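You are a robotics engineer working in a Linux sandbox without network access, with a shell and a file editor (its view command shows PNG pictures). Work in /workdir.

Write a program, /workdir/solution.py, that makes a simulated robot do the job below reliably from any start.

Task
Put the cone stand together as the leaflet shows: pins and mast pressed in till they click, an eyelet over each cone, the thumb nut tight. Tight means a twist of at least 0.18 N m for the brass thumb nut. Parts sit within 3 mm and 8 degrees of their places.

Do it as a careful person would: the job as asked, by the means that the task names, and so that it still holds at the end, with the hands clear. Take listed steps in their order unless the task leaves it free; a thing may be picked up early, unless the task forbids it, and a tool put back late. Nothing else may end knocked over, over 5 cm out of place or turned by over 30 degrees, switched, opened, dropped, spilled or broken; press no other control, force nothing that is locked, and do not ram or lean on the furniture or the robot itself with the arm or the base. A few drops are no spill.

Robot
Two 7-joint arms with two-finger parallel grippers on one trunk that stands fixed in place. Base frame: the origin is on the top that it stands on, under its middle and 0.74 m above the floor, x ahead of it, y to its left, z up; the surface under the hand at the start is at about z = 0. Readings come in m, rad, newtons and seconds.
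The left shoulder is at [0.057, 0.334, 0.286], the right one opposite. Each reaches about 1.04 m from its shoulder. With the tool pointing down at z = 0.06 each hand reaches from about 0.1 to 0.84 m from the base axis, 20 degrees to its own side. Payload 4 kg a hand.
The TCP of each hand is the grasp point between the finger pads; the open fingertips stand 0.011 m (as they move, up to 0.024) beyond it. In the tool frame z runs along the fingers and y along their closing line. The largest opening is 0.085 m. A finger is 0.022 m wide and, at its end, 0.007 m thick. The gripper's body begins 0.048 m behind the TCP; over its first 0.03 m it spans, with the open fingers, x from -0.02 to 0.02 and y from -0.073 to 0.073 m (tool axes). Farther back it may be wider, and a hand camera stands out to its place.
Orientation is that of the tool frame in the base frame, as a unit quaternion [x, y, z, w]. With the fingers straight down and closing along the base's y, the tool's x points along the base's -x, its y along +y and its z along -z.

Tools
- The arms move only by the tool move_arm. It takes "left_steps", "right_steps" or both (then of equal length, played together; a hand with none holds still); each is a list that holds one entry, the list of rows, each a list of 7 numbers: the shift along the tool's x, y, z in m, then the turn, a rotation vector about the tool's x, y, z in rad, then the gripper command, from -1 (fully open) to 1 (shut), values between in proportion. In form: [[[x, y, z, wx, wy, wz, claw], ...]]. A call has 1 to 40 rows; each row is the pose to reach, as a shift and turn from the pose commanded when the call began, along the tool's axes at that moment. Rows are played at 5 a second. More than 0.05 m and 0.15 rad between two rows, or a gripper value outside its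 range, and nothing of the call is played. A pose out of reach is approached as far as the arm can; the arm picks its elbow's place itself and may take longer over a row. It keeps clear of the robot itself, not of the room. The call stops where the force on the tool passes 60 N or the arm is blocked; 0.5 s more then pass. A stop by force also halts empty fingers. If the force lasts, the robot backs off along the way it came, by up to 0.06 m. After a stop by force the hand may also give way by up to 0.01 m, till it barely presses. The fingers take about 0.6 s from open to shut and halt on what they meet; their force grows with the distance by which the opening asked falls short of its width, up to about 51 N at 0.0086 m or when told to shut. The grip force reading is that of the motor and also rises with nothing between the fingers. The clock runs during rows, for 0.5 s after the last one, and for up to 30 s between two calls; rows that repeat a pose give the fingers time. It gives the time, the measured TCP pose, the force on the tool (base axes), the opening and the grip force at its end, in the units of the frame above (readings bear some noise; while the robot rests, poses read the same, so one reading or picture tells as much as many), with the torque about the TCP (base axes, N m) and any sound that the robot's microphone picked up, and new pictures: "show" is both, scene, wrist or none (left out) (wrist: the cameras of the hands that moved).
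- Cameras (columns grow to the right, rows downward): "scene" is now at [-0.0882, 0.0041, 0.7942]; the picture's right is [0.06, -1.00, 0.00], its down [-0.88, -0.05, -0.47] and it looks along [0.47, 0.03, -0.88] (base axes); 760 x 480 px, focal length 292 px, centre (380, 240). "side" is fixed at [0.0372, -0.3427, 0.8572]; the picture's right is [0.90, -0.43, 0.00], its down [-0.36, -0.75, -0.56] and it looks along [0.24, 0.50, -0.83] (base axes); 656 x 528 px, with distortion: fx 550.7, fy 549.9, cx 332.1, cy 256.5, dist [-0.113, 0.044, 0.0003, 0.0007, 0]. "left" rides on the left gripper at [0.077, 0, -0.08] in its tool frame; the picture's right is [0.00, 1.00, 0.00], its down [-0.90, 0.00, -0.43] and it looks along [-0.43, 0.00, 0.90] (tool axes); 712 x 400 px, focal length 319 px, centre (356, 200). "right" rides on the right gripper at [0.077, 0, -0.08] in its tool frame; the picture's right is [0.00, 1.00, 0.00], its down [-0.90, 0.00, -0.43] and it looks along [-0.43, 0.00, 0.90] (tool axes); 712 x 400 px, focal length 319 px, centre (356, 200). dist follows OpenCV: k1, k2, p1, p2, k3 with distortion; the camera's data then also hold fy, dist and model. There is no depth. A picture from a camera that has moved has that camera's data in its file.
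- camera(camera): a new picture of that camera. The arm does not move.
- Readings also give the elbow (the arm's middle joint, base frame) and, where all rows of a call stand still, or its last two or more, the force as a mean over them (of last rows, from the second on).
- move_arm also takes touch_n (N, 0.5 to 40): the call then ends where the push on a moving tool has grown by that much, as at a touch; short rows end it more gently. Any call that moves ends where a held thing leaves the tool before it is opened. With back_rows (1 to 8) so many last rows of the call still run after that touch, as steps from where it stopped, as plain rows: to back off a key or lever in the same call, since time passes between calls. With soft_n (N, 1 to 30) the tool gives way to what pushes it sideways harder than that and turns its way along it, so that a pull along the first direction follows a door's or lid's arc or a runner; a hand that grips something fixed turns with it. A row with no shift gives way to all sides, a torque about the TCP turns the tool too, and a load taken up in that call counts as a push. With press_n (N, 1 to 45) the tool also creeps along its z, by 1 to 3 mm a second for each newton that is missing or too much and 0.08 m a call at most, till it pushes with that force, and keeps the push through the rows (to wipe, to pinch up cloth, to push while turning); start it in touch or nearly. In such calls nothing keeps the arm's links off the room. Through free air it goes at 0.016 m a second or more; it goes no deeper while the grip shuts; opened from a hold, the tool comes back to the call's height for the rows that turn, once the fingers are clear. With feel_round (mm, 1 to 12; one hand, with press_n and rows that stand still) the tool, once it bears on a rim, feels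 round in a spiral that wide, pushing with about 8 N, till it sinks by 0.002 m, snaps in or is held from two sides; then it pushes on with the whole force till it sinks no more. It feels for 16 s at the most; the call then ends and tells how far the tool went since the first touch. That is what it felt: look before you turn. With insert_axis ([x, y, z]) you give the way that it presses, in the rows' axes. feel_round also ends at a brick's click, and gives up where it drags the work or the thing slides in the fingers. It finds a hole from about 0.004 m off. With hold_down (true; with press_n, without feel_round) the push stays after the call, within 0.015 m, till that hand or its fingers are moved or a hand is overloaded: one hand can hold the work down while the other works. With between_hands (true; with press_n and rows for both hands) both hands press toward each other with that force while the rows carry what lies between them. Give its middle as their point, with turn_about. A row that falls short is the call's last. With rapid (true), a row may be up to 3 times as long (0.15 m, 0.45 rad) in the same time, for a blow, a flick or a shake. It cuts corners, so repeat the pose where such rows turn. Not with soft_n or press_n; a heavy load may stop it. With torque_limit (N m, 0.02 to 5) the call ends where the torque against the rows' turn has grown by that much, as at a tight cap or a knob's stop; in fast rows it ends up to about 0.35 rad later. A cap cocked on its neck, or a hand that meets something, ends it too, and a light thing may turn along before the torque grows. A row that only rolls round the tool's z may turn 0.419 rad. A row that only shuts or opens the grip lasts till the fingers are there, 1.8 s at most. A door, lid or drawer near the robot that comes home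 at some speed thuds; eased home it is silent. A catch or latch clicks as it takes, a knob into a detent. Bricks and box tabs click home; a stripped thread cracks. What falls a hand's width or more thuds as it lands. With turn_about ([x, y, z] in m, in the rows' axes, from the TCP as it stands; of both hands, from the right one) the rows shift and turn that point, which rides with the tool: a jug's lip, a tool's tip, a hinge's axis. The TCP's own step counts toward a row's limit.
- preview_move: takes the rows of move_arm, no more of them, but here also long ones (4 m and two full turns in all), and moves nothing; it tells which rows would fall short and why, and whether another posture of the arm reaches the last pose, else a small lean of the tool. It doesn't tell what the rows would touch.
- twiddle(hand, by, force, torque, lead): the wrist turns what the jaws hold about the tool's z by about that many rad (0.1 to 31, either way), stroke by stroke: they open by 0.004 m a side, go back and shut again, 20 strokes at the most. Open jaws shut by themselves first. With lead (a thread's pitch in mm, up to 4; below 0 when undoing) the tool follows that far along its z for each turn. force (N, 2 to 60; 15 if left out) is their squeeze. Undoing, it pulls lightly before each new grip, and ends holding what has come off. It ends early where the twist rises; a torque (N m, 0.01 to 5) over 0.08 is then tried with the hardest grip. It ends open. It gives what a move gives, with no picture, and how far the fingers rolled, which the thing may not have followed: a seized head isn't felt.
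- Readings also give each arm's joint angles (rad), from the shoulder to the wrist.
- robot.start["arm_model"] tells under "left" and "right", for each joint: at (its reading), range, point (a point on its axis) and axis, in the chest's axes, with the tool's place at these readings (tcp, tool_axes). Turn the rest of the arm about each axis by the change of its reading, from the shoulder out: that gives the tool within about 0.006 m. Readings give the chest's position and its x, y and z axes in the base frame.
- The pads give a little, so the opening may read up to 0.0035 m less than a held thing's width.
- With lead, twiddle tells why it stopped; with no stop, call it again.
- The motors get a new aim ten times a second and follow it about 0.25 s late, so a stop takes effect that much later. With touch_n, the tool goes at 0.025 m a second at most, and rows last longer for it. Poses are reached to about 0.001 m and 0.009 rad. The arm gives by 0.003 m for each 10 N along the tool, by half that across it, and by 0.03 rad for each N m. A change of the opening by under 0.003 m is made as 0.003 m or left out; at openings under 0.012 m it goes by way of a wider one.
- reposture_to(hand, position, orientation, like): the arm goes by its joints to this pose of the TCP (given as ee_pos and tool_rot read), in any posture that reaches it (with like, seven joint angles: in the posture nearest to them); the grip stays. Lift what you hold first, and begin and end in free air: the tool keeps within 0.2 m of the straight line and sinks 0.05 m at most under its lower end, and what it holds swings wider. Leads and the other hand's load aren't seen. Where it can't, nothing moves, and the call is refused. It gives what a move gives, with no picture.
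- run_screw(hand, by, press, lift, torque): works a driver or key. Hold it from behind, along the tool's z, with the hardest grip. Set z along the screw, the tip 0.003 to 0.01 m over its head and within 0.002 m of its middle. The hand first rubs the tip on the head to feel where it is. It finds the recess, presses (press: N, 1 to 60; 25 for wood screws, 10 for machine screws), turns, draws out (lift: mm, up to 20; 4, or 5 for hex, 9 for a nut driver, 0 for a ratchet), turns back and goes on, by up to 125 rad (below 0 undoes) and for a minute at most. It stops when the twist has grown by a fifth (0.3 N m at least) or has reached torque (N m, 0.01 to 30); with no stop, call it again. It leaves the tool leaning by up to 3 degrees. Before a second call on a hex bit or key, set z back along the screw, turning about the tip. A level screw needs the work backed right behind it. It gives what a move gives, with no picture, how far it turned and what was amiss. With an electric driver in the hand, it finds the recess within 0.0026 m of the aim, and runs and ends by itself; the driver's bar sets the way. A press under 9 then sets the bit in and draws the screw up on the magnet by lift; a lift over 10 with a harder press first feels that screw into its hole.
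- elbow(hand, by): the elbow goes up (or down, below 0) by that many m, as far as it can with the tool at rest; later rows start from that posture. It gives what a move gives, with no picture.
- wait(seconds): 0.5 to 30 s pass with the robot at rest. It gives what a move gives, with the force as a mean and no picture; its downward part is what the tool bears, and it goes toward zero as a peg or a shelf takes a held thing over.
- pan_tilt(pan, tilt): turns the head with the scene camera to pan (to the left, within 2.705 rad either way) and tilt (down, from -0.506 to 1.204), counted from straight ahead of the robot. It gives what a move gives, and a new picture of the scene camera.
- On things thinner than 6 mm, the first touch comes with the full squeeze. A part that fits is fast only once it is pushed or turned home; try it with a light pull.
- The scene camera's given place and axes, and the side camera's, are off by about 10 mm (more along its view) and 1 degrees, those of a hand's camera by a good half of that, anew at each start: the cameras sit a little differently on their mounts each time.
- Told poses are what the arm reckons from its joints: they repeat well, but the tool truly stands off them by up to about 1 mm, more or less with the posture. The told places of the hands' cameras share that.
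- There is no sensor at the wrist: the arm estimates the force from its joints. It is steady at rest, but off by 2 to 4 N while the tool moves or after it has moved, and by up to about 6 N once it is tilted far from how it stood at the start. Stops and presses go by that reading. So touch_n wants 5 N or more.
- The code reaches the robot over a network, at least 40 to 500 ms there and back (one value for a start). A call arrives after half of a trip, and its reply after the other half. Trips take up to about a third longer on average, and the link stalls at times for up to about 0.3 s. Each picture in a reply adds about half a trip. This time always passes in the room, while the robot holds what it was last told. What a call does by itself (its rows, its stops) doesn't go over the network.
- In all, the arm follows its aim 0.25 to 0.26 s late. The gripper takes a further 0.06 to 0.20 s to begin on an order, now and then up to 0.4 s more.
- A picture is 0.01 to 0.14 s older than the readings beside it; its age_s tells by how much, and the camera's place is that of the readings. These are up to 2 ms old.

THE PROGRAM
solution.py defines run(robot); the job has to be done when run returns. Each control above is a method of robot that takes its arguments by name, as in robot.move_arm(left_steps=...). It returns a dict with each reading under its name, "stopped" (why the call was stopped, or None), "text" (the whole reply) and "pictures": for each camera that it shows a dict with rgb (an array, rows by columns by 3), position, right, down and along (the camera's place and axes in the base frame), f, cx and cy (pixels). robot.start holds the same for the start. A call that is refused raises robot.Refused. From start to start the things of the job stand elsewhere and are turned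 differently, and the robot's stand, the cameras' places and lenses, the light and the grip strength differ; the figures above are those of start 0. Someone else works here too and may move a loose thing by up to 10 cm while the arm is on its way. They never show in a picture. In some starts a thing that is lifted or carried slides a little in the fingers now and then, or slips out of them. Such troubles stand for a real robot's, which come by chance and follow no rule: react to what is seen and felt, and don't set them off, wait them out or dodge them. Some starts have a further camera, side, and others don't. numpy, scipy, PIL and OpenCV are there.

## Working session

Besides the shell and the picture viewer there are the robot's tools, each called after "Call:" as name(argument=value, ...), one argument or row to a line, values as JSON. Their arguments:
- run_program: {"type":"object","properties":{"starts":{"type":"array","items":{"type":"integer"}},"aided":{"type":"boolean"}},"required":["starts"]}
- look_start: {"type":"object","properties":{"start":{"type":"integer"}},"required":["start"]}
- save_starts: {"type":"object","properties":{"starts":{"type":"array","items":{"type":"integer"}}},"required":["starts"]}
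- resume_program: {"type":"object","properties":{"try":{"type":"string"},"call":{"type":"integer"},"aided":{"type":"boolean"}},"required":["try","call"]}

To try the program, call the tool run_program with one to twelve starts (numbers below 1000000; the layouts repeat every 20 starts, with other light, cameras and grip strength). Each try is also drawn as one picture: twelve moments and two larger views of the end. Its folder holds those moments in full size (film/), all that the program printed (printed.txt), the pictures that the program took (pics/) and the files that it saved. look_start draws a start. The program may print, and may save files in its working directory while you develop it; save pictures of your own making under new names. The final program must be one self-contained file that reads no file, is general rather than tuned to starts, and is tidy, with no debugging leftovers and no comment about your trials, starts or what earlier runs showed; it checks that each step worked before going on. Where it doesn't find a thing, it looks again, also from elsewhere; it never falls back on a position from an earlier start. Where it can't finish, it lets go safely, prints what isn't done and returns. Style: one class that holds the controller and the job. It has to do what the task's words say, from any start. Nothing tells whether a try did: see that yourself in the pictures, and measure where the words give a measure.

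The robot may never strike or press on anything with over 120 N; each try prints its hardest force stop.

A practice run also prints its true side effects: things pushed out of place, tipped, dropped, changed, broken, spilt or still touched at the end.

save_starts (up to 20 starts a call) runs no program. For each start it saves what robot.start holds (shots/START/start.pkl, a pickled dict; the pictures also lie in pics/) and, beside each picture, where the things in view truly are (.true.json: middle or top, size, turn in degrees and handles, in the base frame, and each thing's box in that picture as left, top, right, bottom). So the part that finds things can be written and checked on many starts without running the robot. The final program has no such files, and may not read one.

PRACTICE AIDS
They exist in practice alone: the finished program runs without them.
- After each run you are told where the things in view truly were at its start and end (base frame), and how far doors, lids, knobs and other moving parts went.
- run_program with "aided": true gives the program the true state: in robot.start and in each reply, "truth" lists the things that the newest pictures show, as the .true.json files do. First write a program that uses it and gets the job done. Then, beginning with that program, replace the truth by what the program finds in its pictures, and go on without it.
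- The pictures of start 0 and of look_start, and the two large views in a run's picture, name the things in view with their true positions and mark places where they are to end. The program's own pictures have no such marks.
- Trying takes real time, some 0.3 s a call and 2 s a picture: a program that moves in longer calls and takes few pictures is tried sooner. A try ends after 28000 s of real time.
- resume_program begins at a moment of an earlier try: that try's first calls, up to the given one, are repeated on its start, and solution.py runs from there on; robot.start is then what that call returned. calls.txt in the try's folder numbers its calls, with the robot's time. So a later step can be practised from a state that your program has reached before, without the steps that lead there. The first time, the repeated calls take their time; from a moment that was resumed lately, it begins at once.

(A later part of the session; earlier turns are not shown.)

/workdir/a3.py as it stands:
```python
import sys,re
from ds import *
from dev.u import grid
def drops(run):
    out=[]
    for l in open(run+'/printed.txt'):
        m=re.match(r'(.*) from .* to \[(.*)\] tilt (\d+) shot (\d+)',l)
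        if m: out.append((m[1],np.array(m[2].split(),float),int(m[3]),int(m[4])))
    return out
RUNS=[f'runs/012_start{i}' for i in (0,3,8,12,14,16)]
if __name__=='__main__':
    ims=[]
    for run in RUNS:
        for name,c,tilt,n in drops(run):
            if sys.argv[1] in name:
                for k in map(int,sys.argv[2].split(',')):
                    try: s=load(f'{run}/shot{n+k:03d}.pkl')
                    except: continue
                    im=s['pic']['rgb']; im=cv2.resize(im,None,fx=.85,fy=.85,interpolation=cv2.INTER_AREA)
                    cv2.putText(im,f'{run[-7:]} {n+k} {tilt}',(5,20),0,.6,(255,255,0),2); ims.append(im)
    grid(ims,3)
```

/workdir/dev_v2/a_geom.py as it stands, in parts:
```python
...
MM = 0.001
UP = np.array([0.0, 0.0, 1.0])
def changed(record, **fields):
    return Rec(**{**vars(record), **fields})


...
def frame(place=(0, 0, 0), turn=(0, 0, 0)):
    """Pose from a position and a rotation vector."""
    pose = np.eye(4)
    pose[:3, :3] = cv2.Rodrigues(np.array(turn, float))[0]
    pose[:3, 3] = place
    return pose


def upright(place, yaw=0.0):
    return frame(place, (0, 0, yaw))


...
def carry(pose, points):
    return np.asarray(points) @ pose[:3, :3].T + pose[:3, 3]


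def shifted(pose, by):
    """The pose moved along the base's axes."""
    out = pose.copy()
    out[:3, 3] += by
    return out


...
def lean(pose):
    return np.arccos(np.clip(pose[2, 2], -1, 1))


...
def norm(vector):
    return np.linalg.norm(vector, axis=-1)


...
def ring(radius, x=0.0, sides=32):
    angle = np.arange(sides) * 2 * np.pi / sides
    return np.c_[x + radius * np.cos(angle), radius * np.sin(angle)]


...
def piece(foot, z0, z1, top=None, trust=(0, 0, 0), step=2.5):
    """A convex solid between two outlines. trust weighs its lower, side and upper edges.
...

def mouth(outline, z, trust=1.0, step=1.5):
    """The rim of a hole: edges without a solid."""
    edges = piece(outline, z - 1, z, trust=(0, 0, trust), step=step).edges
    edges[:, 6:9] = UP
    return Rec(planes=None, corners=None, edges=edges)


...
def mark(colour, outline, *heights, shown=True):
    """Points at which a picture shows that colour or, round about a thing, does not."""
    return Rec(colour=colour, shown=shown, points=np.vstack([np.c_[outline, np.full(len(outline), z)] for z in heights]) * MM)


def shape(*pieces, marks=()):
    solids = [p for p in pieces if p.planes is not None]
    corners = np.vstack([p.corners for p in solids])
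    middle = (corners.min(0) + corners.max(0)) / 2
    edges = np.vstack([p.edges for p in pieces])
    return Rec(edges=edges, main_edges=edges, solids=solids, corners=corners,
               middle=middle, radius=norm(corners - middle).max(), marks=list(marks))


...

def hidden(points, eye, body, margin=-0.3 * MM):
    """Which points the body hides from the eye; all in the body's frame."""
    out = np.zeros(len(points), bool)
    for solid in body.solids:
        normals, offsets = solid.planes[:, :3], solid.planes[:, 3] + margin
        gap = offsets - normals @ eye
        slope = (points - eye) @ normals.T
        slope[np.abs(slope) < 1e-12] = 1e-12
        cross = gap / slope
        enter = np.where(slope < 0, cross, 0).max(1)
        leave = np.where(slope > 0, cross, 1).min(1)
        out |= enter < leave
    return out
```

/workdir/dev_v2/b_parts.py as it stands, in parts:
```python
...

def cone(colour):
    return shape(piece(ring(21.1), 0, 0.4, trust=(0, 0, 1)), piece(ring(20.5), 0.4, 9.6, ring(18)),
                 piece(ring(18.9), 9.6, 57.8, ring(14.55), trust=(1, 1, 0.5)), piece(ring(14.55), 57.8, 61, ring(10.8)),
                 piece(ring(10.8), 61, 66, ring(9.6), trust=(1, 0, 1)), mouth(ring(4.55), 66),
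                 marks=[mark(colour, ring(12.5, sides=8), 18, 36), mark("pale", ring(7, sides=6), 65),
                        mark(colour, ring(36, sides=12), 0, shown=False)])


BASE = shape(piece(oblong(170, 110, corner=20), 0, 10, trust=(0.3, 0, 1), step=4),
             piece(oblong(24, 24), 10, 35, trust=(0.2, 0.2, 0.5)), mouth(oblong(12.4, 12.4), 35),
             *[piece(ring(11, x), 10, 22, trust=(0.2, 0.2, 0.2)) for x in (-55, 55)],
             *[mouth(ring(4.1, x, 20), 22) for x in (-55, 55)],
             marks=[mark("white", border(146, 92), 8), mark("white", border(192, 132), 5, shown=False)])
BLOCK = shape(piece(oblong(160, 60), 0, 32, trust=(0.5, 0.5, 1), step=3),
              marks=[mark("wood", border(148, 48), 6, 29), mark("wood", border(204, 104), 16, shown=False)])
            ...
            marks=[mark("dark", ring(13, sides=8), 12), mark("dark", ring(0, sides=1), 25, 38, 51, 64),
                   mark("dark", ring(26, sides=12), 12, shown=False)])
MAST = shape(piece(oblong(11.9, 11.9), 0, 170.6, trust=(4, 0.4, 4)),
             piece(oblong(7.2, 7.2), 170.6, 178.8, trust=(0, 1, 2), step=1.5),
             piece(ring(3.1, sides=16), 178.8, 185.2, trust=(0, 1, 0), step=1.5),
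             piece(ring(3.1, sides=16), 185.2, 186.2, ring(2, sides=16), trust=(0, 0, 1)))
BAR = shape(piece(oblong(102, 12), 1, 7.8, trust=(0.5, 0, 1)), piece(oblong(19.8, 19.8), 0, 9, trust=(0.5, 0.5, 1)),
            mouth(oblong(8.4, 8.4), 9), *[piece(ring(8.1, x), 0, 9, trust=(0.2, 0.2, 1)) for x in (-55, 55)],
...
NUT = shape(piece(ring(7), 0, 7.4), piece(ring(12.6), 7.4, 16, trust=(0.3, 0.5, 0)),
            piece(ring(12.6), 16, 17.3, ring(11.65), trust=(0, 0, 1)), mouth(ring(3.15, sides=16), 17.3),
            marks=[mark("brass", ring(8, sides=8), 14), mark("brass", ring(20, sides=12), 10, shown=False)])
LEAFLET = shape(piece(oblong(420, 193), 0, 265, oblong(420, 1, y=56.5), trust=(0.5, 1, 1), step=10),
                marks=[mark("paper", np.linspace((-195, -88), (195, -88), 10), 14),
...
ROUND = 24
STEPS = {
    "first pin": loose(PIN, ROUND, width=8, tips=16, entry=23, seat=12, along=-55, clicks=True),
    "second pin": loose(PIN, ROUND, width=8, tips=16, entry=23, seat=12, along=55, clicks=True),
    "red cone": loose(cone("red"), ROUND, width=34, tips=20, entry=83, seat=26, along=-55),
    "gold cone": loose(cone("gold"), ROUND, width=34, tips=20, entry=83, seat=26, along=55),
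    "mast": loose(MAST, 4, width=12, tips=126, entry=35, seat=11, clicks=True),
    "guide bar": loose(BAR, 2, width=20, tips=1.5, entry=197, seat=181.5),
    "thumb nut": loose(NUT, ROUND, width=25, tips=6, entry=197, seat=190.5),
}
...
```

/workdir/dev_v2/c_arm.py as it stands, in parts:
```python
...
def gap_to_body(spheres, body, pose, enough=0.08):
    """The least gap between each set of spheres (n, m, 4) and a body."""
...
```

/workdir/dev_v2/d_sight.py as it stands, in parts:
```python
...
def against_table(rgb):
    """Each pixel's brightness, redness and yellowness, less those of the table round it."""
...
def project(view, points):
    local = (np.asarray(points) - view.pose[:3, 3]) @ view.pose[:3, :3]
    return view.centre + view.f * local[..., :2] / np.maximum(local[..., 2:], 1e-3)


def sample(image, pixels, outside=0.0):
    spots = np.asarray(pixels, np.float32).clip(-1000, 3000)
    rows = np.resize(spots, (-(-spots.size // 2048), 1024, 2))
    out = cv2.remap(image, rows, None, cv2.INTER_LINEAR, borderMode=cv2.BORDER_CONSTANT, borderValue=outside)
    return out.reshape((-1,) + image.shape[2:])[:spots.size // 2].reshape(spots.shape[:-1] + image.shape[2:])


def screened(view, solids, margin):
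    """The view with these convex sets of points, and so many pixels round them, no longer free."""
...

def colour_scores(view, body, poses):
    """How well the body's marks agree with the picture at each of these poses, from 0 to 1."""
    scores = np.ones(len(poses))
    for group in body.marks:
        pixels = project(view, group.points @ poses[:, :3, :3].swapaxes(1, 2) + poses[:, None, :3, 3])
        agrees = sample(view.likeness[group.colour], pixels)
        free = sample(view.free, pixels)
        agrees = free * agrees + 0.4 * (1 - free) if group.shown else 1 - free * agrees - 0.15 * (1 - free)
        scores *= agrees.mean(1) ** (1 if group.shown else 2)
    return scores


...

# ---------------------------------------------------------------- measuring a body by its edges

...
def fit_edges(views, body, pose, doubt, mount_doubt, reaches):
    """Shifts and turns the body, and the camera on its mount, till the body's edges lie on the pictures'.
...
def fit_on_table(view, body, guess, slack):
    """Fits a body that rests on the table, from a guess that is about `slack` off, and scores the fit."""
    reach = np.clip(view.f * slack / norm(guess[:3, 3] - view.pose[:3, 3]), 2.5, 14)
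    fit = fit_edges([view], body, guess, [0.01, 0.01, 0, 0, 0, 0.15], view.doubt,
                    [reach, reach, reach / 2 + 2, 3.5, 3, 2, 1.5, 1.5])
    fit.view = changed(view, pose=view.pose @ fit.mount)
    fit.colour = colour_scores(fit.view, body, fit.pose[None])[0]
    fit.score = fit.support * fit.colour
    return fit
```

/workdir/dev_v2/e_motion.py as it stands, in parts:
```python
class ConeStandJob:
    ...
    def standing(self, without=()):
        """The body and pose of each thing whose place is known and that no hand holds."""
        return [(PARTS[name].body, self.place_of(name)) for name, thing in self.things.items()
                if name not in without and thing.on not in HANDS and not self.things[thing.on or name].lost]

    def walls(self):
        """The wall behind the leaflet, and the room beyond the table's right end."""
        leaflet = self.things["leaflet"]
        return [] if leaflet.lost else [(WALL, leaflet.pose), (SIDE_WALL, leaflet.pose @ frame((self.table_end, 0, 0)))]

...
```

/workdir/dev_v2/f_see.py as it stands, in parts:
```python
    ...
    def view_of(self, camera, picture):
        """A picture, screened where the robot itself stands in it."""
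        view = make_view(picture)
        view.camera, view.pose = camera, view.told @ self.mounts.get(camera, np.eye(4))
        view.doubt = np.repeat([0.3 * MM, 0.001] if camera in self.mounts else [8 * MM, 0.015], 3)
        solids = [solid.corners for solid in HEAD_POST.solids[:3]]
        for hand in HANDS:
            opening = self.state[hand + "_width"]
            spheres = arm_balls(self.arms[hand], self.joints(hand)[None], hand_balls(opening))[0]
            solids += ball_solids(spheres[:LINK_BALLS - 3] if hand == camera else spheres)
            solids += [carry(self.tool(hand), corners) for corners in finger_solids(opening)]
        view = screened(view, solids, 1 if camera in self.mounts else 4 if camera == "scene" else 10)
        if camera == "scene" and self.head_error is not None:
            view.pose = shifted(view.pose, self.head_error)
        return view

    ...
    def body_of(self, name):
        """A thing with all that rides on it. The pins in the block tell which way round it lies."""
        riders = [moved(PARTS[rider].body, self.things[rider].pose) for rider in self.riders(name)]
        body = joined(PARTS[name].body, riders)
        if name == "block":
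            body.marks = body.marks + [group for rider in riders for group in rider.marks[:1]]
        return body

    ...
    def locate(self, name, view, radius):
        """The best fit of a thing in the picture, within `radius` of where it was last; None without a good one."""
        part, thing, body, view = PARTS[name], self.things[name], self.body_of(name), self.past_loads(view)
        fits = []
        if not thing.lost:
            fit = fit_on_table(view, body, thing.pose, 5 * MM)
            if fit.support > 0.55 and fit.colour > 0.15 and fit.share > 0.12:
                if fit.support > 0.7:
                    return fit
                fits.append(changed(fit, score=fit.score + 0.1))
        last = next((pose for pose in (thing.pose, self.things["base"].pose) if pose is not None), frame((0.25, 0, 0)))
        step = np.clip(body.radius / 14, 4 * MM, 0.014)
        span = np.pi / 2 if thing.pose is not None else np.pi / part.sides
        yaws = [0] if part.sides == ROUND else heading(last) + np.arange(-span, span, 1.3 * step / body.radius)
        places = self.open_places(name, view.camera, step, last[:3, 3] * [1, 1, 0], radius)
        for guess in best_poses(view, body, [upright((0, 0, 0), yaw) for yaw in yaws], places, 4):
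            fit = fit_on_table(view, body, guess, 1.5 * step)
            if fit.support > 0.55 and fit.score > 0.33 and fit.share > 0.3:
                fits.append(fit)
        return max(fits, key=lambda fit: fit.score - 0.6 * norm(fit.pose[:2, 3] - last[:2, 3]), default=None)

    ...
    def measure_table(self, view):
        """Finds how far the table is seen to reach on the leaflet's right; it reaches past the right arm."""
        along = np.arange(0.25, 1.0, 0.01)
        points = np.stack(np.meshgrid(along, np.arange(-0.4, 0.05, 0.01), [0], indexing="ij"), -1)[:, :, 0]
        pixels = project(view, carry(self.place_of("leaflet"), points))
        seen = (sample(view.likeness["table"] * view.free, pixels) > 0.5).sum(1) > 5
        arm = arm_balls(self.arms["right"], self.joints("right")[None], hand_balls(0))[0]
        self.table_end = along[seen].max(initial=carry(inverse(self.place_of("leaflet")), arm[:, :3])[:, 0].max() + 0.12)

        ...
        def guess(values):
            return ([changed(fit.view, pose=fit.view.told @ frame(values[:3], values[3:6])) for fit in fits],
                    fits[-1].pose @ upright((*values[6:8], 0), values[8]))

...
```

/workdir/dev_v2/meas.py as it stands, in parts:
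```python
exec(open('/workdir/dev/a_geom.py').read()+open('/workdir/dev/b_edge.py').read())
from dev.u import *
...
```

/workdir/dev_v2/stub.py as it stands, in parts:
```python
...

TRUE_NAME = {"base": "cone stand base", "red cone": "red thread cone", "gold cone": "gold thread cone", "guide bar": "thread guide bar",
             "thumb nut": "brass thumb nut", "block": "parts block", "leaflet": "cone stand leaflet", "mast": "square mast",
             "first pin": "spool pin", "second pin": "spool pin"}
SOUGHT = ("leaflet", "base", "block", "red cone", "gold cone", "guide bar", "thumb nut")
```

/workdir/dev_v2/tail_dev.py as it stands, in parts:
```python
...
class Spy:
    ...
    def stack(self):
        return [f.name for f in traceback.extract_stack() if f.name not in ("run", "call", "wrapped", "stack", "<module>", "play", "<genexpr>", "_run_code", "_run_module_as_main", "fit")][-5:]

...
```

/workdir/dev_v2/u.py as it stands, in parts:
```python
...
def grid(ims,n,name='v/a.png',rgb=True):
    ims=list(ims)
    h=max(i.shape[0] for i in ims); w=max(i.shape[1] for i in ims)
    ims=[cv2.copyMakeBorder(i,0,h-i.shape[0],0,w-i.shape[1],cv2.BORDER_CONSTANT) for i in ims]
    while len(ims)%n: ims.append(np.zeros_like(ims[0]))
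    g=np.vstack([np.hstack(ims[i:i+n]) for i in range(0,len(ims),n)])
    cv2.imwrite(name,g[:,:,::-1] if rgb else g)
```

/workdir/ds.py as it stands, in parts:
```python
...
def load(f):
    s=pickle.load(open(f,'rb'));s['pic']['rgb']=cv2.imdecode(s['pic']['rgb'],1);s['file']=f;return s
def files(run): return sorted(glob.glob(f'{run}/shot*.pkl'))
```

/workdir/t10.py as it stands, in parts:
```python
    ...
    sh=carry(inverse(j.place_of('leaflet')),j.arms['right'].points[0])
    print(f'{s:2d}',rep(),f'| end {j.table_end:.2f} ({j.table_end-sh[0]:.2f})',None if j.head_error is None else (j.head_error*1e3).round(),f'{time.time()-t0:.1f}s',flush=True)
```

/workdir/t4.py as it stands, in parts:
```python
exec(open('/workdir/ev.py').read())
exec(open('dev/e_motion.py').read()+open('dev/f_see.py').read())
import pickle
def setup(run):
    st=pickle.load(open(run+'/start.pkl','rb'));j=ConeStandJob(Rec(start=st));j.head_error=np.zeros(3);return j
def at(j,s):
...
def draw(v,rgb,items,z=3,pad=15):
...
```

View /workdir/v/b.png

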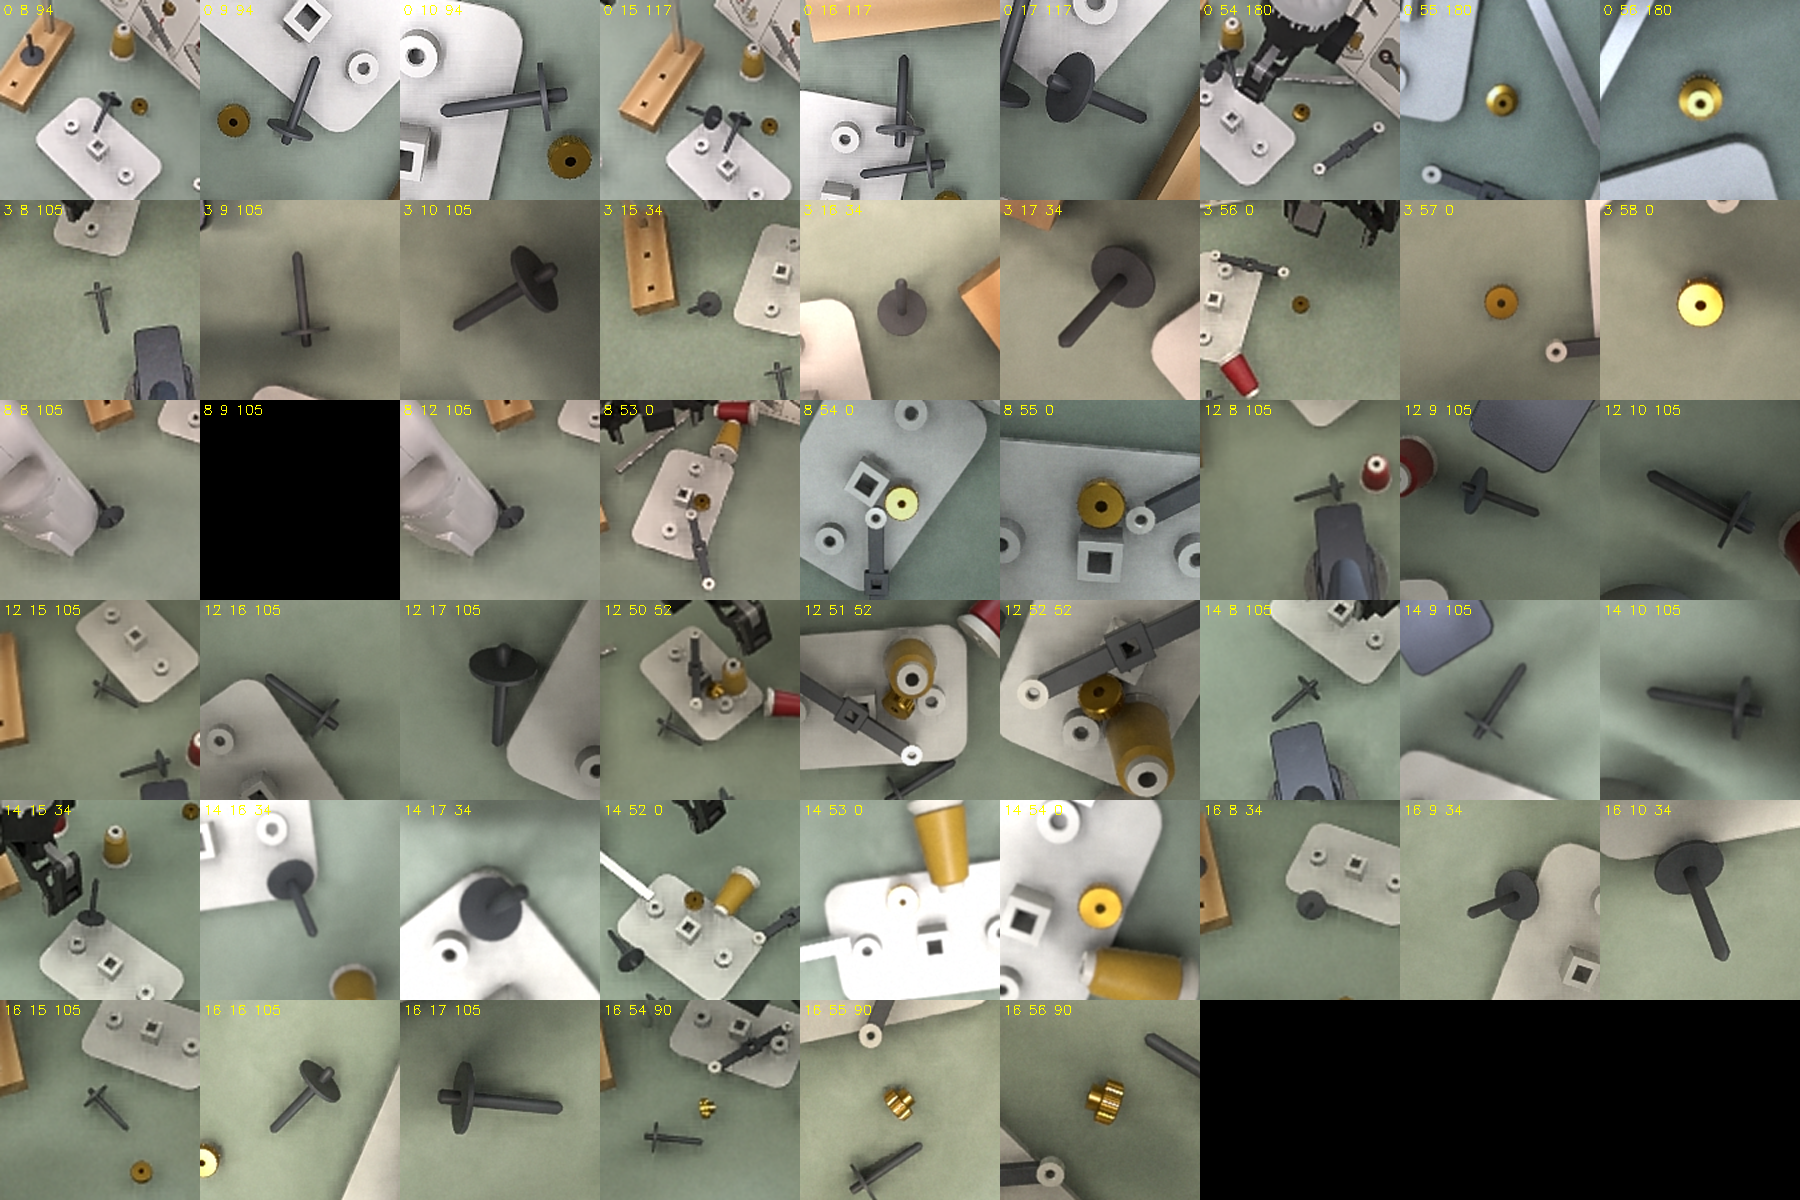

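View /workdir/v/a.png

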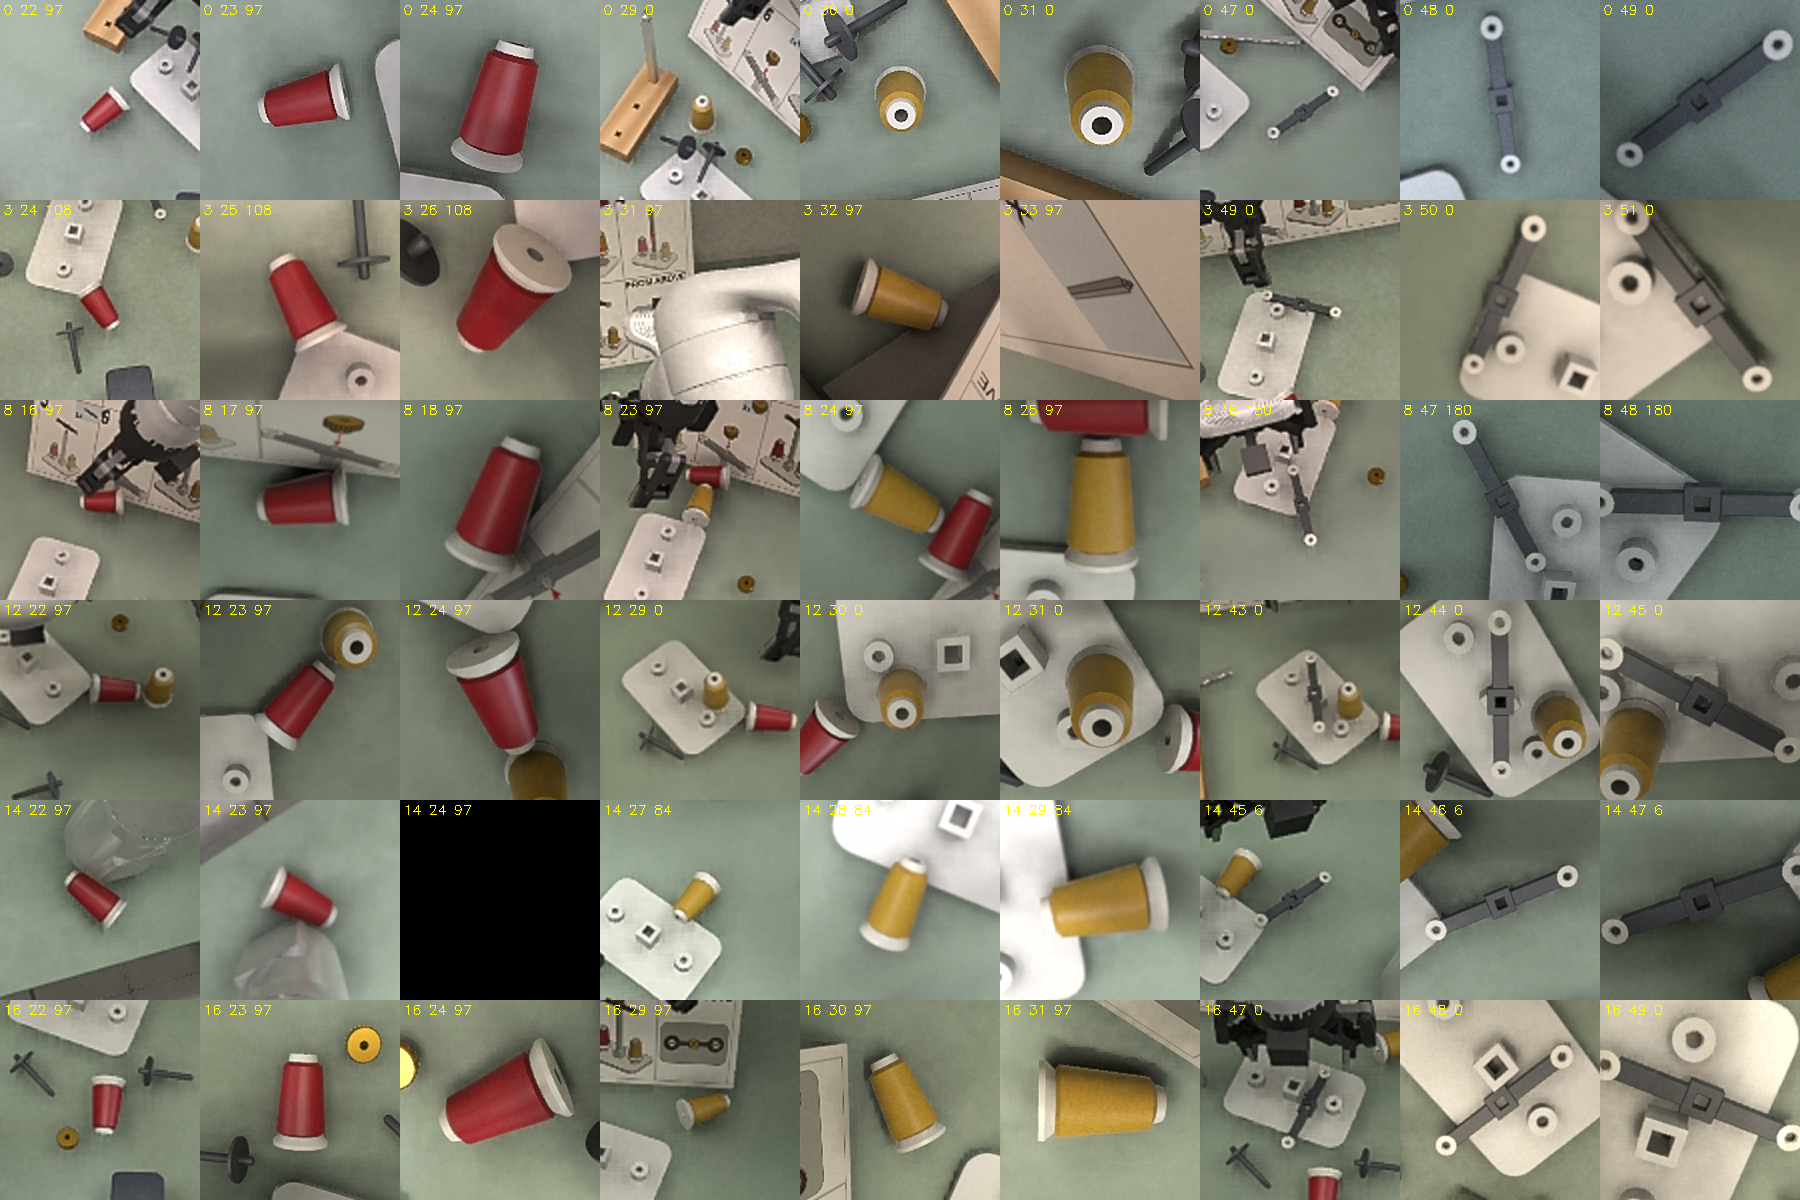

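```bash
cd /workdir && python3 - <<'E'
import re
p='dev/a_geom.py';s=open(p).read()
s=s.replace('''def mouth(outline, z, trust=1.0, step=1.5):
    """The rim of a hole: edges without a solid."""
    edges = piece(outline, z - 1, z, trust=(0, 0, trust), step=step).edges
    edges[:, 6:9] = UP
''','''def mouth(outline, z):
    """The rim of a hole, which opens downward if it is at the foot: edges without a solid."""
    edges = piece(outline, z - 1, z, trust=(0, 0, 1), step=1.5).edges
    edges[:, 6:9] = edges[:, 9:12] = UP if z else -UP
''')
s=s.replace('''def shape(*pieces, marks=()):
''','''def abreast(*offsets):
    return np.array([(0, side * offset) for offset in offsets for side in ((1, -1) if offset else (1,))])


def shape(*pieces, marks=(), lying=()):
    """A body. Its marks hold while it stands; `lying` are those for when it lies with its y level."""
''')
s=s.replace("marks=list(marks))","marks=list(marks), lying=list(lying))")
s=s.replace('''def hidden(points''','''def resting(body, degrees):
    """The body's pose on the table, tipped so far about its y, with its middle over the origin."""
    pose = frame(turn=(0, np.radians(degrees), 0))
    return shifted(pose, -np.r_[carry(pose, body.middle)[:2], carry(pose, body.corners)[:, 2].min()])


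def hidden(points''')
open(p,'w').write(s)

p='dev/b_parts.py';s=open(p).read()
a=s.index('def cone(');b=s.index('BASE =')
s=s[:a]+'''def cone(colour):
    return shape(piece(ring(21.1), 0, 0.4, trust=(0, 0, 1)), piece(ring(20.5), 0.4, 9.6, ring(18)),
                 piece(ring(18.9), 9.6, 57.8, ring(14.55), trust=(1, 1, 0.5)), piece(ring(14.55), 57.8, 61, ring(10.8)),
                 piece(ring(10.8), 61, 66, ring(9.6), trust=(1, 0, 1)), mouth(ring(4.55), 66), mouth(ring(4.55), 0),
                 marks=[mark(colour, ring(12.5, sides=8), 18, 36), mark("pale", ring(7, sides=6), 65),
                        mark(colour, ring(36, sides=12), 0, shown=False)],
                 lying=[mark(colour, abreast(0, 11), 22, 31, 40, 49), mark("pale", abreast(0, 15), 1),
                        mark(colour, abreast(28), 10, 30, 50, 70, shown=False)])


'''+s[b:]
s=s.replace('''                   mark("dark", ring(26, sides=12), 12, shown=False)])
MAST''','''                   mark("dark", ring(26, sides=12), 12, shown=False)],
            lying=[mark("dark", abreast(0), 4, 13, 22, 31, 40, 49, 58, 66), mark("dark", abreast(9, 15), 12.5),
                   mark("dark", abreast(12), 30, 42, 54, 66, shown=False)])
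MAST''')
s=s.replace('''ring(2, sides=16), trust=(0, 0, 1)))
''','''ring(2, sides=16), trust=(0, 0, 1)),
             marks=[mark("pale", ring(0, sides=1), 171, 179, 186)],
             lying=[mark("pale", abreast(0), *range(5, 170, 16)), mark("pale", abreast(16), *range(5, 170, 32), shown=False),
                    mark("pale", abreast(0), -14, 198, shown=False)])
''')
a=s.index('NUT =');b=s.index('LEAFLET =')
s=s[:a]+'''NUT = shape(piece(ring(7), 0, 7.4, trust=(1, 0.5, 0)), piece(ring(12.6), 7.4, 16, trust=(0.3, 0.5, 0)),
            piece(ring(12.6), 16, 17.3, ring(11.65), trust=(0, 0, 1)), *[mouth(ring(3.15, sides=16), z) for z in (0, 17.3)],
            marks=[mark("brass", ring(8, sides=8), 14), mark("brass", ring(20, sides=12), 10, shown=False)],
            lying=[mark("brass", abreast(0, 4), 3, 9, 14), mark("brass", abreast(9), 12),
                   mark("brass", abreast(20), 0, 12, 24, shown=False)])
'''+s[b:]
open(p,'w').write(s)

p='dev/d_sight.py';s=open(p).read()
a=s.index('def colour_scores');b=s.index('# ---------------------------------------------------------------- measuring')
s=s[:a]+'''def marks_at(body, pose):
    return body.lying if abs(pose[2, 2]) < 0.5 and body.lying else body.marks


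def colour_scores(views, body, poses):
    """How well the body's marks agree with the pictures at each of these poses, from 0 to 1."""
    scores = np.ones((len(views), len(poses)))
    for group in marks_at(body, poses[0]):
        points = group.points @ poses[:, :3, :3].swapaxes(1, 2) + poses[:, None, :3, 3]
        for view, row in zip(views, scores):
            pixels = project(view, points)
            agrees, free = sample(view.likeness[group.colour], pixels), sample(view.free, pixels)
            agrees = free * agrees + 0.4 * (1 - free) if group.shown else 1 - free * agrees - 0.15 * (1 - free)
            row *= agrees.mean(1) ** (1 if group.shown else 2)
    return scores.mean(0)


def best_poses(views, body, rest, yaws, places, count):
    """Of the body in this rest pose, at these yaws and places, the poses that its marks favour, well apart."""
    first = marks_at(body, rest)[0]
    middle, signs = first.points.mean(0), 0
    for view in views:
        size = 2 * int(0.4 * norm(first.points - middle).max() * view.f / max(view.pose[2, 3], 0.1)) + 3
        nearby = cv2.blur(view.likeness[first.colour] * view.free, (size, size))
        signs += sample(nearby, project(view, places + carry(rest, middle) * UP)) > 0.1
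    places = places[signs > 0.4 * len(views)]
    if len(places) == 0:
        return []
    poses = np.repeat([frame(turn=(0, 0, yaw)) @ shifted(rest, carry(rest, middle) * [-1, -1, 0]) for yaw in yaws], len(places), 0)
    poses[:, :3, 3] += np.tile(places, (len(yaws), 1))
    scores = np.concatenate([colour_scores(views, body, some) for some in np.array_split(poses, 1 + len(poses) // 20000)])
    centres, best = poses[:, :3, :3] @ middle + poses[:, :3, 3], []
    while len(best) < count and scores.max() > 0.06:
        i = scores.argmax()
        best.append(poses[i])
        scores[(norm(centres - centres[i]) < 0.6 * body.radius) & (norm(poses[:, :3, 2] - poses[i, :3, 2]) < 0.7)] = 0
    return best


'''+s[b:]
s=s.replace("colour_scores(fit.view, body,","colour_scores([fit.view], body,")
s+='''

def fit_anyhow(views, body, guess, slack):
    """Fits a body to several pictures: in the guessed rest pose, and tipped or raised if that suits them better."""
    reach = np.clip(views[0].f * slack / norm(guess[:3, 3] - views[0].pose[:3, 3]), 2.5, 12)
    fits = []
    for rise, tip, merit in ((0, 0, 0.04), (0.01, 0.2, 0))[:len(views)]:
        fit = fit_edges(views, body, guess, [0.01, 0.01, rise, tip, tip, 0.3], views[0].doubt,
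                        [reach, reach, reach, reach / 2 + 2, reach / 2 + 1, 3.5, 3, 2, 1.5])
        fit.view = views[0]
        fit.colour = colour_scores([changed(view, pose=view.pose @ fit.mount) for view in views], body, fit.pose[None])[0]
        fit.score = (fit.support + merit) * fit.colour ** 0.3
        fits.append(fit)
    return max(fits, key=lambda fit: fit.score)
'''
open(p,'w').write(s)

p='dev/f_see.py';s=open(p).read()
s=s.replace("best_poses(view, body, [upright((0, 0, 0), yaw) for yaw in yaws], places, 4)","best_poses([view], body, np.eye(4), yaws, places, 4)")
s=s.replace("for rider in riders for group in rider.marks[:1]]","for rider in riders if len(rider.marks) > 1 for group in rider.marks[:1]]")
open(p,'w').write(s)
E
cat > b1.py <<'E'
exec(open('t4.py').read().split("RUNS=")[0])
from a3 import drops,RUNS
KEY = {"first pin": "spool pin", "second pin": "spool pin", "red cone": "red thread", "gold cone": "gold thread", "mast": "square mast", "guide bar": "guide bar", "thumb nut": "thumb nut"}
RESTS={'pin':(0,34,90,105.5,120),'cone':(0,85,97,110,180),'mast':(0,70,82,90,98,110),'bar':(0,),'nut':(0,53,90,180)}
def at2(j,s):
    j.mounts=s['mounts'];j.head_error=s['extra']['head_error'];j.table_end=s['extra']['table_end'];return at(j,s)
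def fallen(self,name,views,around,radius):
    part=STEPS[name];body=part.body
    solids=[carry(pose,solid.corners) for b,pose in self.standing((name,'base','block','leaflet')) for solid in b.solids]
    views=[screened(v,solids,2) for v in views]
    step=np.clip(body.radius/14,4*MM,0.006)
    places=np.stack(np.meshgrid(np.arange(-0.15,0.8,step),np.arange(-0.85,0.7,step),[0]),-1).reshape(-1,3)
    places=places[norm(places-around*[1,1,0])<radius]
    for b,pose in self.walls(): places=places[gap_to_body(np.c_[places+8*MM*UP,np.zeros(len(places))][:,None],b,pose)>0]
    floors=[places]
    for b,pose in self.standing((name,)):
        for carrier,heights in ((BASE,(10,22,35)),(BLOCK,(32,))):
            if b is carrier:
                over=gap_to_body(np.c_[places+8*MM*UP,np.zeros(len(places))][:,None],b,pose)<0.005
                floors+=[places[over]+h*MM*UP for h in heights[:1 if len(views)==1 else 3]]
    places=np.vstack(floors)
    fits=[]
    for deg in RESTS[name.split()[-1]]:
        span=2*np.pi/(part.sides if deg%180==0 else 1)
        yaws=[0] if deg%180==0 and part.sides==ROUND else np.arange(0,span,min(1.3*step/body.radius,0.4))
        for g in best_poses(views,body,resting(body,deg),yaws,places,8 if body is NUT and deg%180 else 4):
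            f=fit_anyhow(views,body,g,1.5*step);f.deg=deg;fits.append(f)
    return sorted([f for f in fits if f.share>0.3],key=lambda f:-f.score)
def err(name,f,s):
    c=carry(f.pose,STEPS[name].body.middle)
    ts=[t for t in s['truth'] if KEY[name] in t['name']]
    if not ts: return 'no truth'
    t=min(ts,key=lambda t:norm(c-t['centre']))
    return f"d{((c-t['centre'])*1e3).round(0)} lean {np.degrees(lean(f.pose)):.0f}/{t['tilt']} sup {f.support:.2f} col {f.colour:.2f} sc {f.score:.2f}"
if __name__=='__main__':
  ims=[]
  for run in RUNS:
    j=setup(run)
    for name,c,tilt,n in drops(run):
        if not any(a in name for a in sys.argv[1].split(',')): continue
        ss=[load(f'{run}/shot{n+k:03d}.pkl') for k in (1,2,3) if f'{run}/shot{n+k:03d}.pkl' in files(run)]
        ss=[s for s in ss if s['tag'].endswith('collect/look')]
        if len(ss)<2: continue
        vs=[at2(j,s) for s in ss];t0=time.time()
        fs=fallen(j,name,vs,c+[.01,-.01,0],.05)
        print(run[-7:],name,n,f'{time.time()-t0:.1f}s',err(name,fs[0],ss[-1]) if fs else None,end=' || ')
        o=[f for f in fs if norm(f.pose[:3,2]-fs[0].pose[:3,2])>.4 or norm(f.pose[:3,3]-fs[0].pose[:3,3])>.01]
        print(err(name,o[0],ss[-1]) if o else '')
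        if fs:
            for v,s in list(zip(vs,ss))[1:]:
                im=draw(changed(v,pose=v.pose@fs[0].mount),s['pic']['rgb'],[(STEPS[name].body,fs[0].pose)])
                k=230/max(im.shape);ims.append(cv2.resize(im,None,fx=k,fy=k,interpolation=cv2.INTER_AREA))
  grid(ims,8)
E
python3 b1.py pin,nut,cone,mast,bar
```

```text
_start0 first pin 8 1.1s d[ 0. -1. -0.] lean 94/94 sup 0.90 col 0.48 sc 0.72 || d[-1. -1.  2.] lean 112/94 sup 0.50 col 0.54 sc 0.42
_start0 second pin 15 1.2s d[-0. -0. -1.] lean 116/117 sup 0.86 col 0.91 sc 0.83 || d[-1. -2. -4.] lean 97/117 sup 0.46 col 0.72 sc 0.41
_start0 red cone 22 1.0s d[ 0. -1.  0.] lean 97/97 sup 0.80 col 0.84 sc 0.80 || d[ 1. -1.  5.] lean 110/97 sup 0.51 col 1.00 sc 0.55
_start0 gold cone 29 0.9s d[ 0. -1.  0.] lean 0/0 sup 0.91 col 0.61 sc 0.81 || d[  2.  -9. -16.] lean 116/0 sup 0.23 col 0.31 sc 0.16
_start0 mast 36 1.8s d[-1. 16. -0.] lean 90/90 sup 0.57 col 0.60 sc 0.53 || d[-1.  8. -0.] lean 90/90 sup 0.54 col 0.54 sc 0.49
_start0 guide bar 47 0.2s d[ 0. -1. -0.] lean 0/0 sup 0.81 col 0.91 sc 0.82 || d[ 26. -35.  -0.] lean 0/0 sup 0.27 col 0.28 sc 0.21
_start0 thumb nut 54 0.8s d[ 1. -1. -0.] lean 180/180 sup 0.71 col 0.99 sc 0.75 || d[ 1. -1. -0.] lean 0/180 sup 0.60 col 1.00 sc 0.64
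_start3 first pin 8 0.9s d[ 0.  0. -0.] lean 106/105 sup 0.84 col 0.82 sc 0.83 || d[43.  5.  6.] lean 83/105 sup 0.38 col 0.24 sc 0.25
_start3 second pin 15 0.9s d[0. 0. 1.] lean 34/34 sup 0.83 col 0.92 sc 0.85 || d[10. -9.  2.] lean 8/34 sup 0.41 col 0.80 sc 0.39
_start3 red cone 24 1.0s d[ 1.  0. -2.] lean 107/108 sup 0.68 col 0.89 sc 0.65 || d[ 2.  1. -5.] lean 97/108 sup 0.21 col 0.46 sc 0.20
_start3 gold cone 31 0.9s d[-0.  0. -1.] lean 92/97 sup 0.50 col 0.50 sc 0.41 || d[-0. -2.  5.] lean 110/97 sup 0.42 col 0.50 sc 0.37
_start3 mast 42 1.4s d[ -9. -15.  13.] lean 82/90 sup 0.25 col 0.51 sc 0.24 || d[-16. -40.  -0.] lean 90/90 sup 0.32 col 0.11 sc 0.19
_start3 guide bar 49 0.4s d[-1. -0. -1.] lean 0/0 sup 0.76 col 0.78 sc 0.74 || d[ 18.  30. -12.] lean 0/0 sup 0.17 col 0.19 sc 0.13
_start3 thumb nut 56 0.8s d[ 0.  0. -0.] lean 0/0 sup 0.89 col 0.69 sc 0.83 || d[-2. -0.  4.] lean 90/0 sup 0.50 col 0.67 sc 0.48
_start8 red cone 16 0.9s d[ 0. -0.  0.] lean 97/97 sup 0.77 col 0.79 sc 0.76 || d[ 1. -3.  7.] lean 85/97 sup 0.26 col 0.45 sc 0.24
_start8 gold cone 23 0.9s d[ 2.  0. -2.] lean 101/97 sup 0.53 col 0.97 sc 0.53 || d[-0. -0.  0.] lean 97/97 sup 0.38 col 0.40 sc 0.32
_start8 mast 39 1.8s d[-14.  33. -76.] lean 98/0 sup 0.38 col 0.20 sc 0.26 || d[-20.  29. -74.] lean 82/0 sup 0.30 col 0.16 sc 0.20
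_start8 guide bar 46 0.4s d[-1.  1. -1.] lean 0/180 sup 0.82 col 0.98 sc 0.86 || d[ 39.  20. -12.] lean 0/180 sup 0.27 col 0.24 sc 0.20
_start8 thumb nut 53 0.8s d[-0. -0. -1.] lean 0/0 sup 0.81 col 1.00 sc 0.85 || d[-2. -2.  3.] lean 90/0 sup 0.45 col 0.99 sc 0.49
start12 first pin 8 0.8s d[-0.  0. -0.] lean 106/105 sup 0.85 col 0.69 sc 0.80 || d[  4. -44.  11.] lean 75/105 sup 0.65 col 0.32 sc 0.46
start12 second pin 15 0.9s d[ 0.  0. -0.] lean 106/105 sup 0.76 col 0.85 sc 0.76 || d[25. 38. 10.] lean 76/105 sup 0.44 col 0.33 sc 0.32
start12 red cone 22 0.9s d[1. 1. 0.] lean 97/97 sup 0.80 col 0.89 sc 0.81 || d[-0.  1.  0.] lean 97/97 sup 0.29 col 0.37 sc 0.25
start12 gold cone 29 1.3s d[ 0.  0. -1.] lean 0/0 sup 0.81 col 0.47 sc 0.68 || d[  2.   1. -22.] lean 110/0 sup 0.24 col 0.63 sc 0.25
start12 mast 36 1.7s d[ 1.  0. -0.] lean 90/90 sup 0.73 col 0.77 sc 0.71 || d[  6. -15.  -2.] lean 90/90 sup 0.63 col 0.65 sc 0.56
start12 guide bar 43 0.4s d[ 1.  0. -0.] lean 0/0 sup 0.80 col 0.75 sc 0.77 || d[-15.  -4. -36.] lean 0/0 sup 0.21 col 0.31 sc 0.18
start12 thumb nut 50 0.8s d[-1.  5.  1.] lean 90/52 sup 0.50 col 0.97 sc 0.53 || d[  1.   4. -13.] lean 0/52 sup 0.53 col 0.78 sc 0.53
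start14 first pin 8 0.9s d[-0. -1. -0.] lean 106/105 sup 0.75 col 0.82 sc 0.75 || d[ 18. -41.  11.] lean 75/105 sup 0.45 col 0.31 sc 0.31
start14 second pin 15 1.1s d[-1. -1. -0.] lean 34/34 sup 0.69 col 0.91 sc 0.71 || d[-8.  5.  9.] lean 7/34 sup 0.37 col 0.72 sc 0.33
start14 gold cone 27 1.2s d[-1. -1.  1.] lean 83/84 sup 0.77 col 0.92 sc 0.76 || d[-2. -1. -7.] lean 97/84 sup 0.32 col 0.92 sc 0.35
start14 mast 34 2.1s d[  1. -12. -85.] lean 82/0 sup 0.21 col 0.22 sc 0.16 || d[  1. -24.  11.] lean 0/0 sup 0.13 col 0.73 sc 0.15
start14 guide bar 45 0.2s d[-1.  0. -0.] lean 6/6 sup 0.85 col 0.77 sc 0.79 || d[ 17. -39.  -6.] lean 0/6 sup 0.27 col 0.06 sc 0.13
start14 thumb nut 52 0.8s d[-1. -1. -1.] lean 0/0 sup 0.65 col 0.67 sc 0.61 || d[-4. -4. -1.] lean 28/0 sup 0.49 col 0.56 sc 0.41
start16 first pin 8 1.0s d[-1. -0.  1.] lean 34/34 sup 0.81 col 0.81 sc 0.79 || d[10. -4.  5.] lean 8/34 sup 0.42 col 0.75 sc 0.38
start16 second pin 15 0.9s d[-1. -1. -0.] lean 106/105 sup 0.84 col 0.55 sc 0.73 || d[-0.  3. 14.] lean 44/105 sup 0.39 col 0.42 sc 0.30
start16 red cone 22 1.0s d[-0.  0.  0.] lean 97/97 sup 0.79 col 0.88 sc 0.80 || d[-0.  1.  4.] lean 109/97 sup 0.49 col 0.96 sc 0.48
start16 gold cone 29 0.9s d[-1.  0.  0.] lean 97/97 sup 0.84 col 1.00 sc 0.88 || d[-1.  0.  0.] lean 97/97 sup 0.30 col 0.44 sc 0.27
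start16 mast 40 1.8s d[ 13. -21.   0.] lean 0/0 sup 0.15 col 0.83 sc 0.18 || d[ 39. -29. -56.] lean 70/0 sup 0.18 col 0.19 sc 0.14
start16 guide bar 47 0.4s d[-1.  0. -0.] lean 1/0 sup 0.82 col 0.85 sc 0.78 || d[-17.   5.  24.] lean 0/0 sup 0.20 col 0.23 sc 0.15
start16 thumb nut 54 0.8s d[-1.  1. -2.] lean 86/90 sup 0.85 col 0.73 sc 0.77 || d[-2.  3. -4.] lean 180/90 sup 0.60 col 0.76 sc 0.59
```

```bash
cd /workdir && cat > b2.py <<'E'
exec(open('b1.py').read().split("if __name__")[0])
ims=[]
for run in RUNS:
    j=setup(run)
    for name,c,tilt,n in drops(run):
        if name!='mast': continue
        for k in (-1,0,1,2,3):
            s=load(f'{run}/shot{n+k:03d}.pkl');v=at2(j,s)
            t=[t for t in s['truth'] if 'mast' in t['name']]
            if not t: ims.append(np.zeros((10,10,3),np.uint8));continue
            t=t[0];c=np.array(t['centre'])
            u=project(v,c).astype(int);r=120 if k else 70
            rel=against_table(np.float32(s['pic']['rgb']))
            cr=lambda im:cv2.resize(cv2.copyMakeBorder(im,500,500,500,500,0)[u[1]+500-r:u[1]+500+r,u[0]+500-r:u[0]+500+r],(300,300),interpolation=cv2.INTER_CUBIC)
            im=s['pic']['rgb'].copy()
            ims.append(cr(im))
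            print(run[-7:],k,t['centre'],t['yaw'],t['tilt'],sample(rel,project(v,(c+[0,0,.006])[None]))[0] if t['tilt'] else sample(rel,project(v,c+np.array([[0,0,-.05],[0,0,0],[0,0,.05],[0,0,.093]]))).ravel())
grid(ims,5)
E
python3 b2.py
```

```text
_start0 -1 [0.33, -0.065, 0.006] -92.0 90 [ 0.54  0.08 -0.08]
_start0 0 [0.33, -0.065, 0.006] -92.0 90 [ 0.05  0.07 -0.05]
_start0 1 [0.33, -0.065, 0.006] -92.0 90 [ 0.62  0.06 -0.06]
_start0 2 [0.33, -0.065, 0.006] -92.0 90 [ 0.16  0.09 -0.08]
_start0 3 [0.33, -0.065, 0.006] -92.0 90 [ 0.59  0.07 -0.06]
_start3 -1 [0.473, 0.266, 0.006] 69.0 90 [ 0.45  0.08 -0.09]
_start3 0 [0.473, 0.266, 0.006] 69.0 90 [-0.09  0.07 -0.06]
_start3 1 [0.473, 0.266, 0.006] 69.0 90 [ 0.65  0.   -0.18]
_start3 2 [0.473, 0.266, 0.006] 69.0 90 [ 0.19  0.09 -0.08]
_start3 3 [0.473, 0.266, 0.006] 69.0 90 [ 0.57  0.08 -0.1 ]
_start8 -1 [0.309, 0.313, 0.093] -122.0 0 [-0.26 -0.01  0.02 -0.26 -0.    0.03 -0.26  0.01  0.02  0.65  0.08 -0.08]
_start8 0 [0.309, 0.313, 0.093] -122.0 0 [-0.    0.02 -0.02  0.1   0.03 -0.03  0.11  0.03 -0.04  0.05 -0.01  0.  ]
_start8 1 [0.309, 0.313, 0.093] -122.0 0 [-0.23  0.01  0.02 -0.24  0.02  0.04 -0.23  0.03  0.02  0.72  0.07 -0.09]
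_start8 2 [0.309, 0.313, 0.093] -122.0 0 [-0.1  -0.03  0.02 -0.03  0.01 -0.01 -0.15  0.   -0.01  0.24  0.1  -0.04]
_start8 3 [0.309, 0.313, 0.093] -122.0 0 [ 0.04 -0.   -0.03  0.15  0.04 -0.05  0.17  0.07 -0.07 -0.39  0.1  -0.03]
start12 -1 [0.352, 0.225, 0.006] -164.0 90 [ 0.74  0.06 -0.13]
start12 0 [0.352, 0.225, 0.006] -164.0 90 [-0.07  0.06 -0.04]
start12 1 [0.352, 0.225, 0.006] -164.0 90 [ 0.76  0.05 -0.15]
start12 2 [0.352, 0.225, 0.006] -164.0 90 [ 0.39  0.09 -0.1 ]
start12 3 [0.352, 0.225, 0.006] -164.0 90 [ 0.27  0.09 -0.08]
start14 -1 [0.3, -0.057, 0.104] -89.0 0 [-0.04  0.04 -0.03 -0.07  0.04 -0.02 -0.09  0.04 -0.04  0.21  0.06 -0.07]
start14 0 [0.3, -0.057, 0.104] -89.0 0 [ 0.23  0.07 -0.08  0.22  0.08 -0.07  0.2   0.07 -0.08 -0.03  0.01 -0.  ]
start14 1 [0.3, -0.057, 0.104] -89.0 0 [ 0.06  0.05 -0.04  0.    0.05 -0.03 -0.05  0.05 -0.03  0.24  0.07 -0.08]
start14 2 [0.3, -0.057, 0.104] -89.0 0 [ 0.15  0.03 -0.04  0.19  0.04 -0.04  0.12  0.01 -0.03 -1.36  0.1  -0.06]
start14 3 [0.3, -0.057, 0.104] -89.0 0 [ 0.37  0.08 -0.08  0.42  0.08 -0.08  0.26  0.06 -0.06 -0.55  0.1  -0.01]
start16 -1 [0.334, 0.208, 0.093] -2.0 0 [-0.27 -0.01  0.01 -0.21  0.02 -0.03 -0.16  0.08 -0.06  0.47  0.06 -0.11]
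start16 0 [0.334, 0.208, 0.093] -2.0 0 [-0.12  0.01  0.01 -0.1   0.11  0.05  0.15  0.09 -0.05  0.14  0.1  -0.03]
start16 1 [0.334, 0.208, 0.093] -2.0 0 [-0.24 -0.02  0.01 -0.22 -0.01  0.   -0.19 -0.02  0.02  0.56  0.02 -0.17]
start16 2 [0.334, 0.208, 0.093] -2.0 0 [ 0.01  0.01 -0.02  0.14  0.04 -0.05  0.17  0.06 -0.05 -0.59  0.07 -0.04]
start16 3 [0.334, 0.208, 0.093] -2.0 0 [-0.2   0.01  0.   -0.16  0.05  0.04 -0.14  0.02  0.02 -0.56  0.06 -0.06]
```

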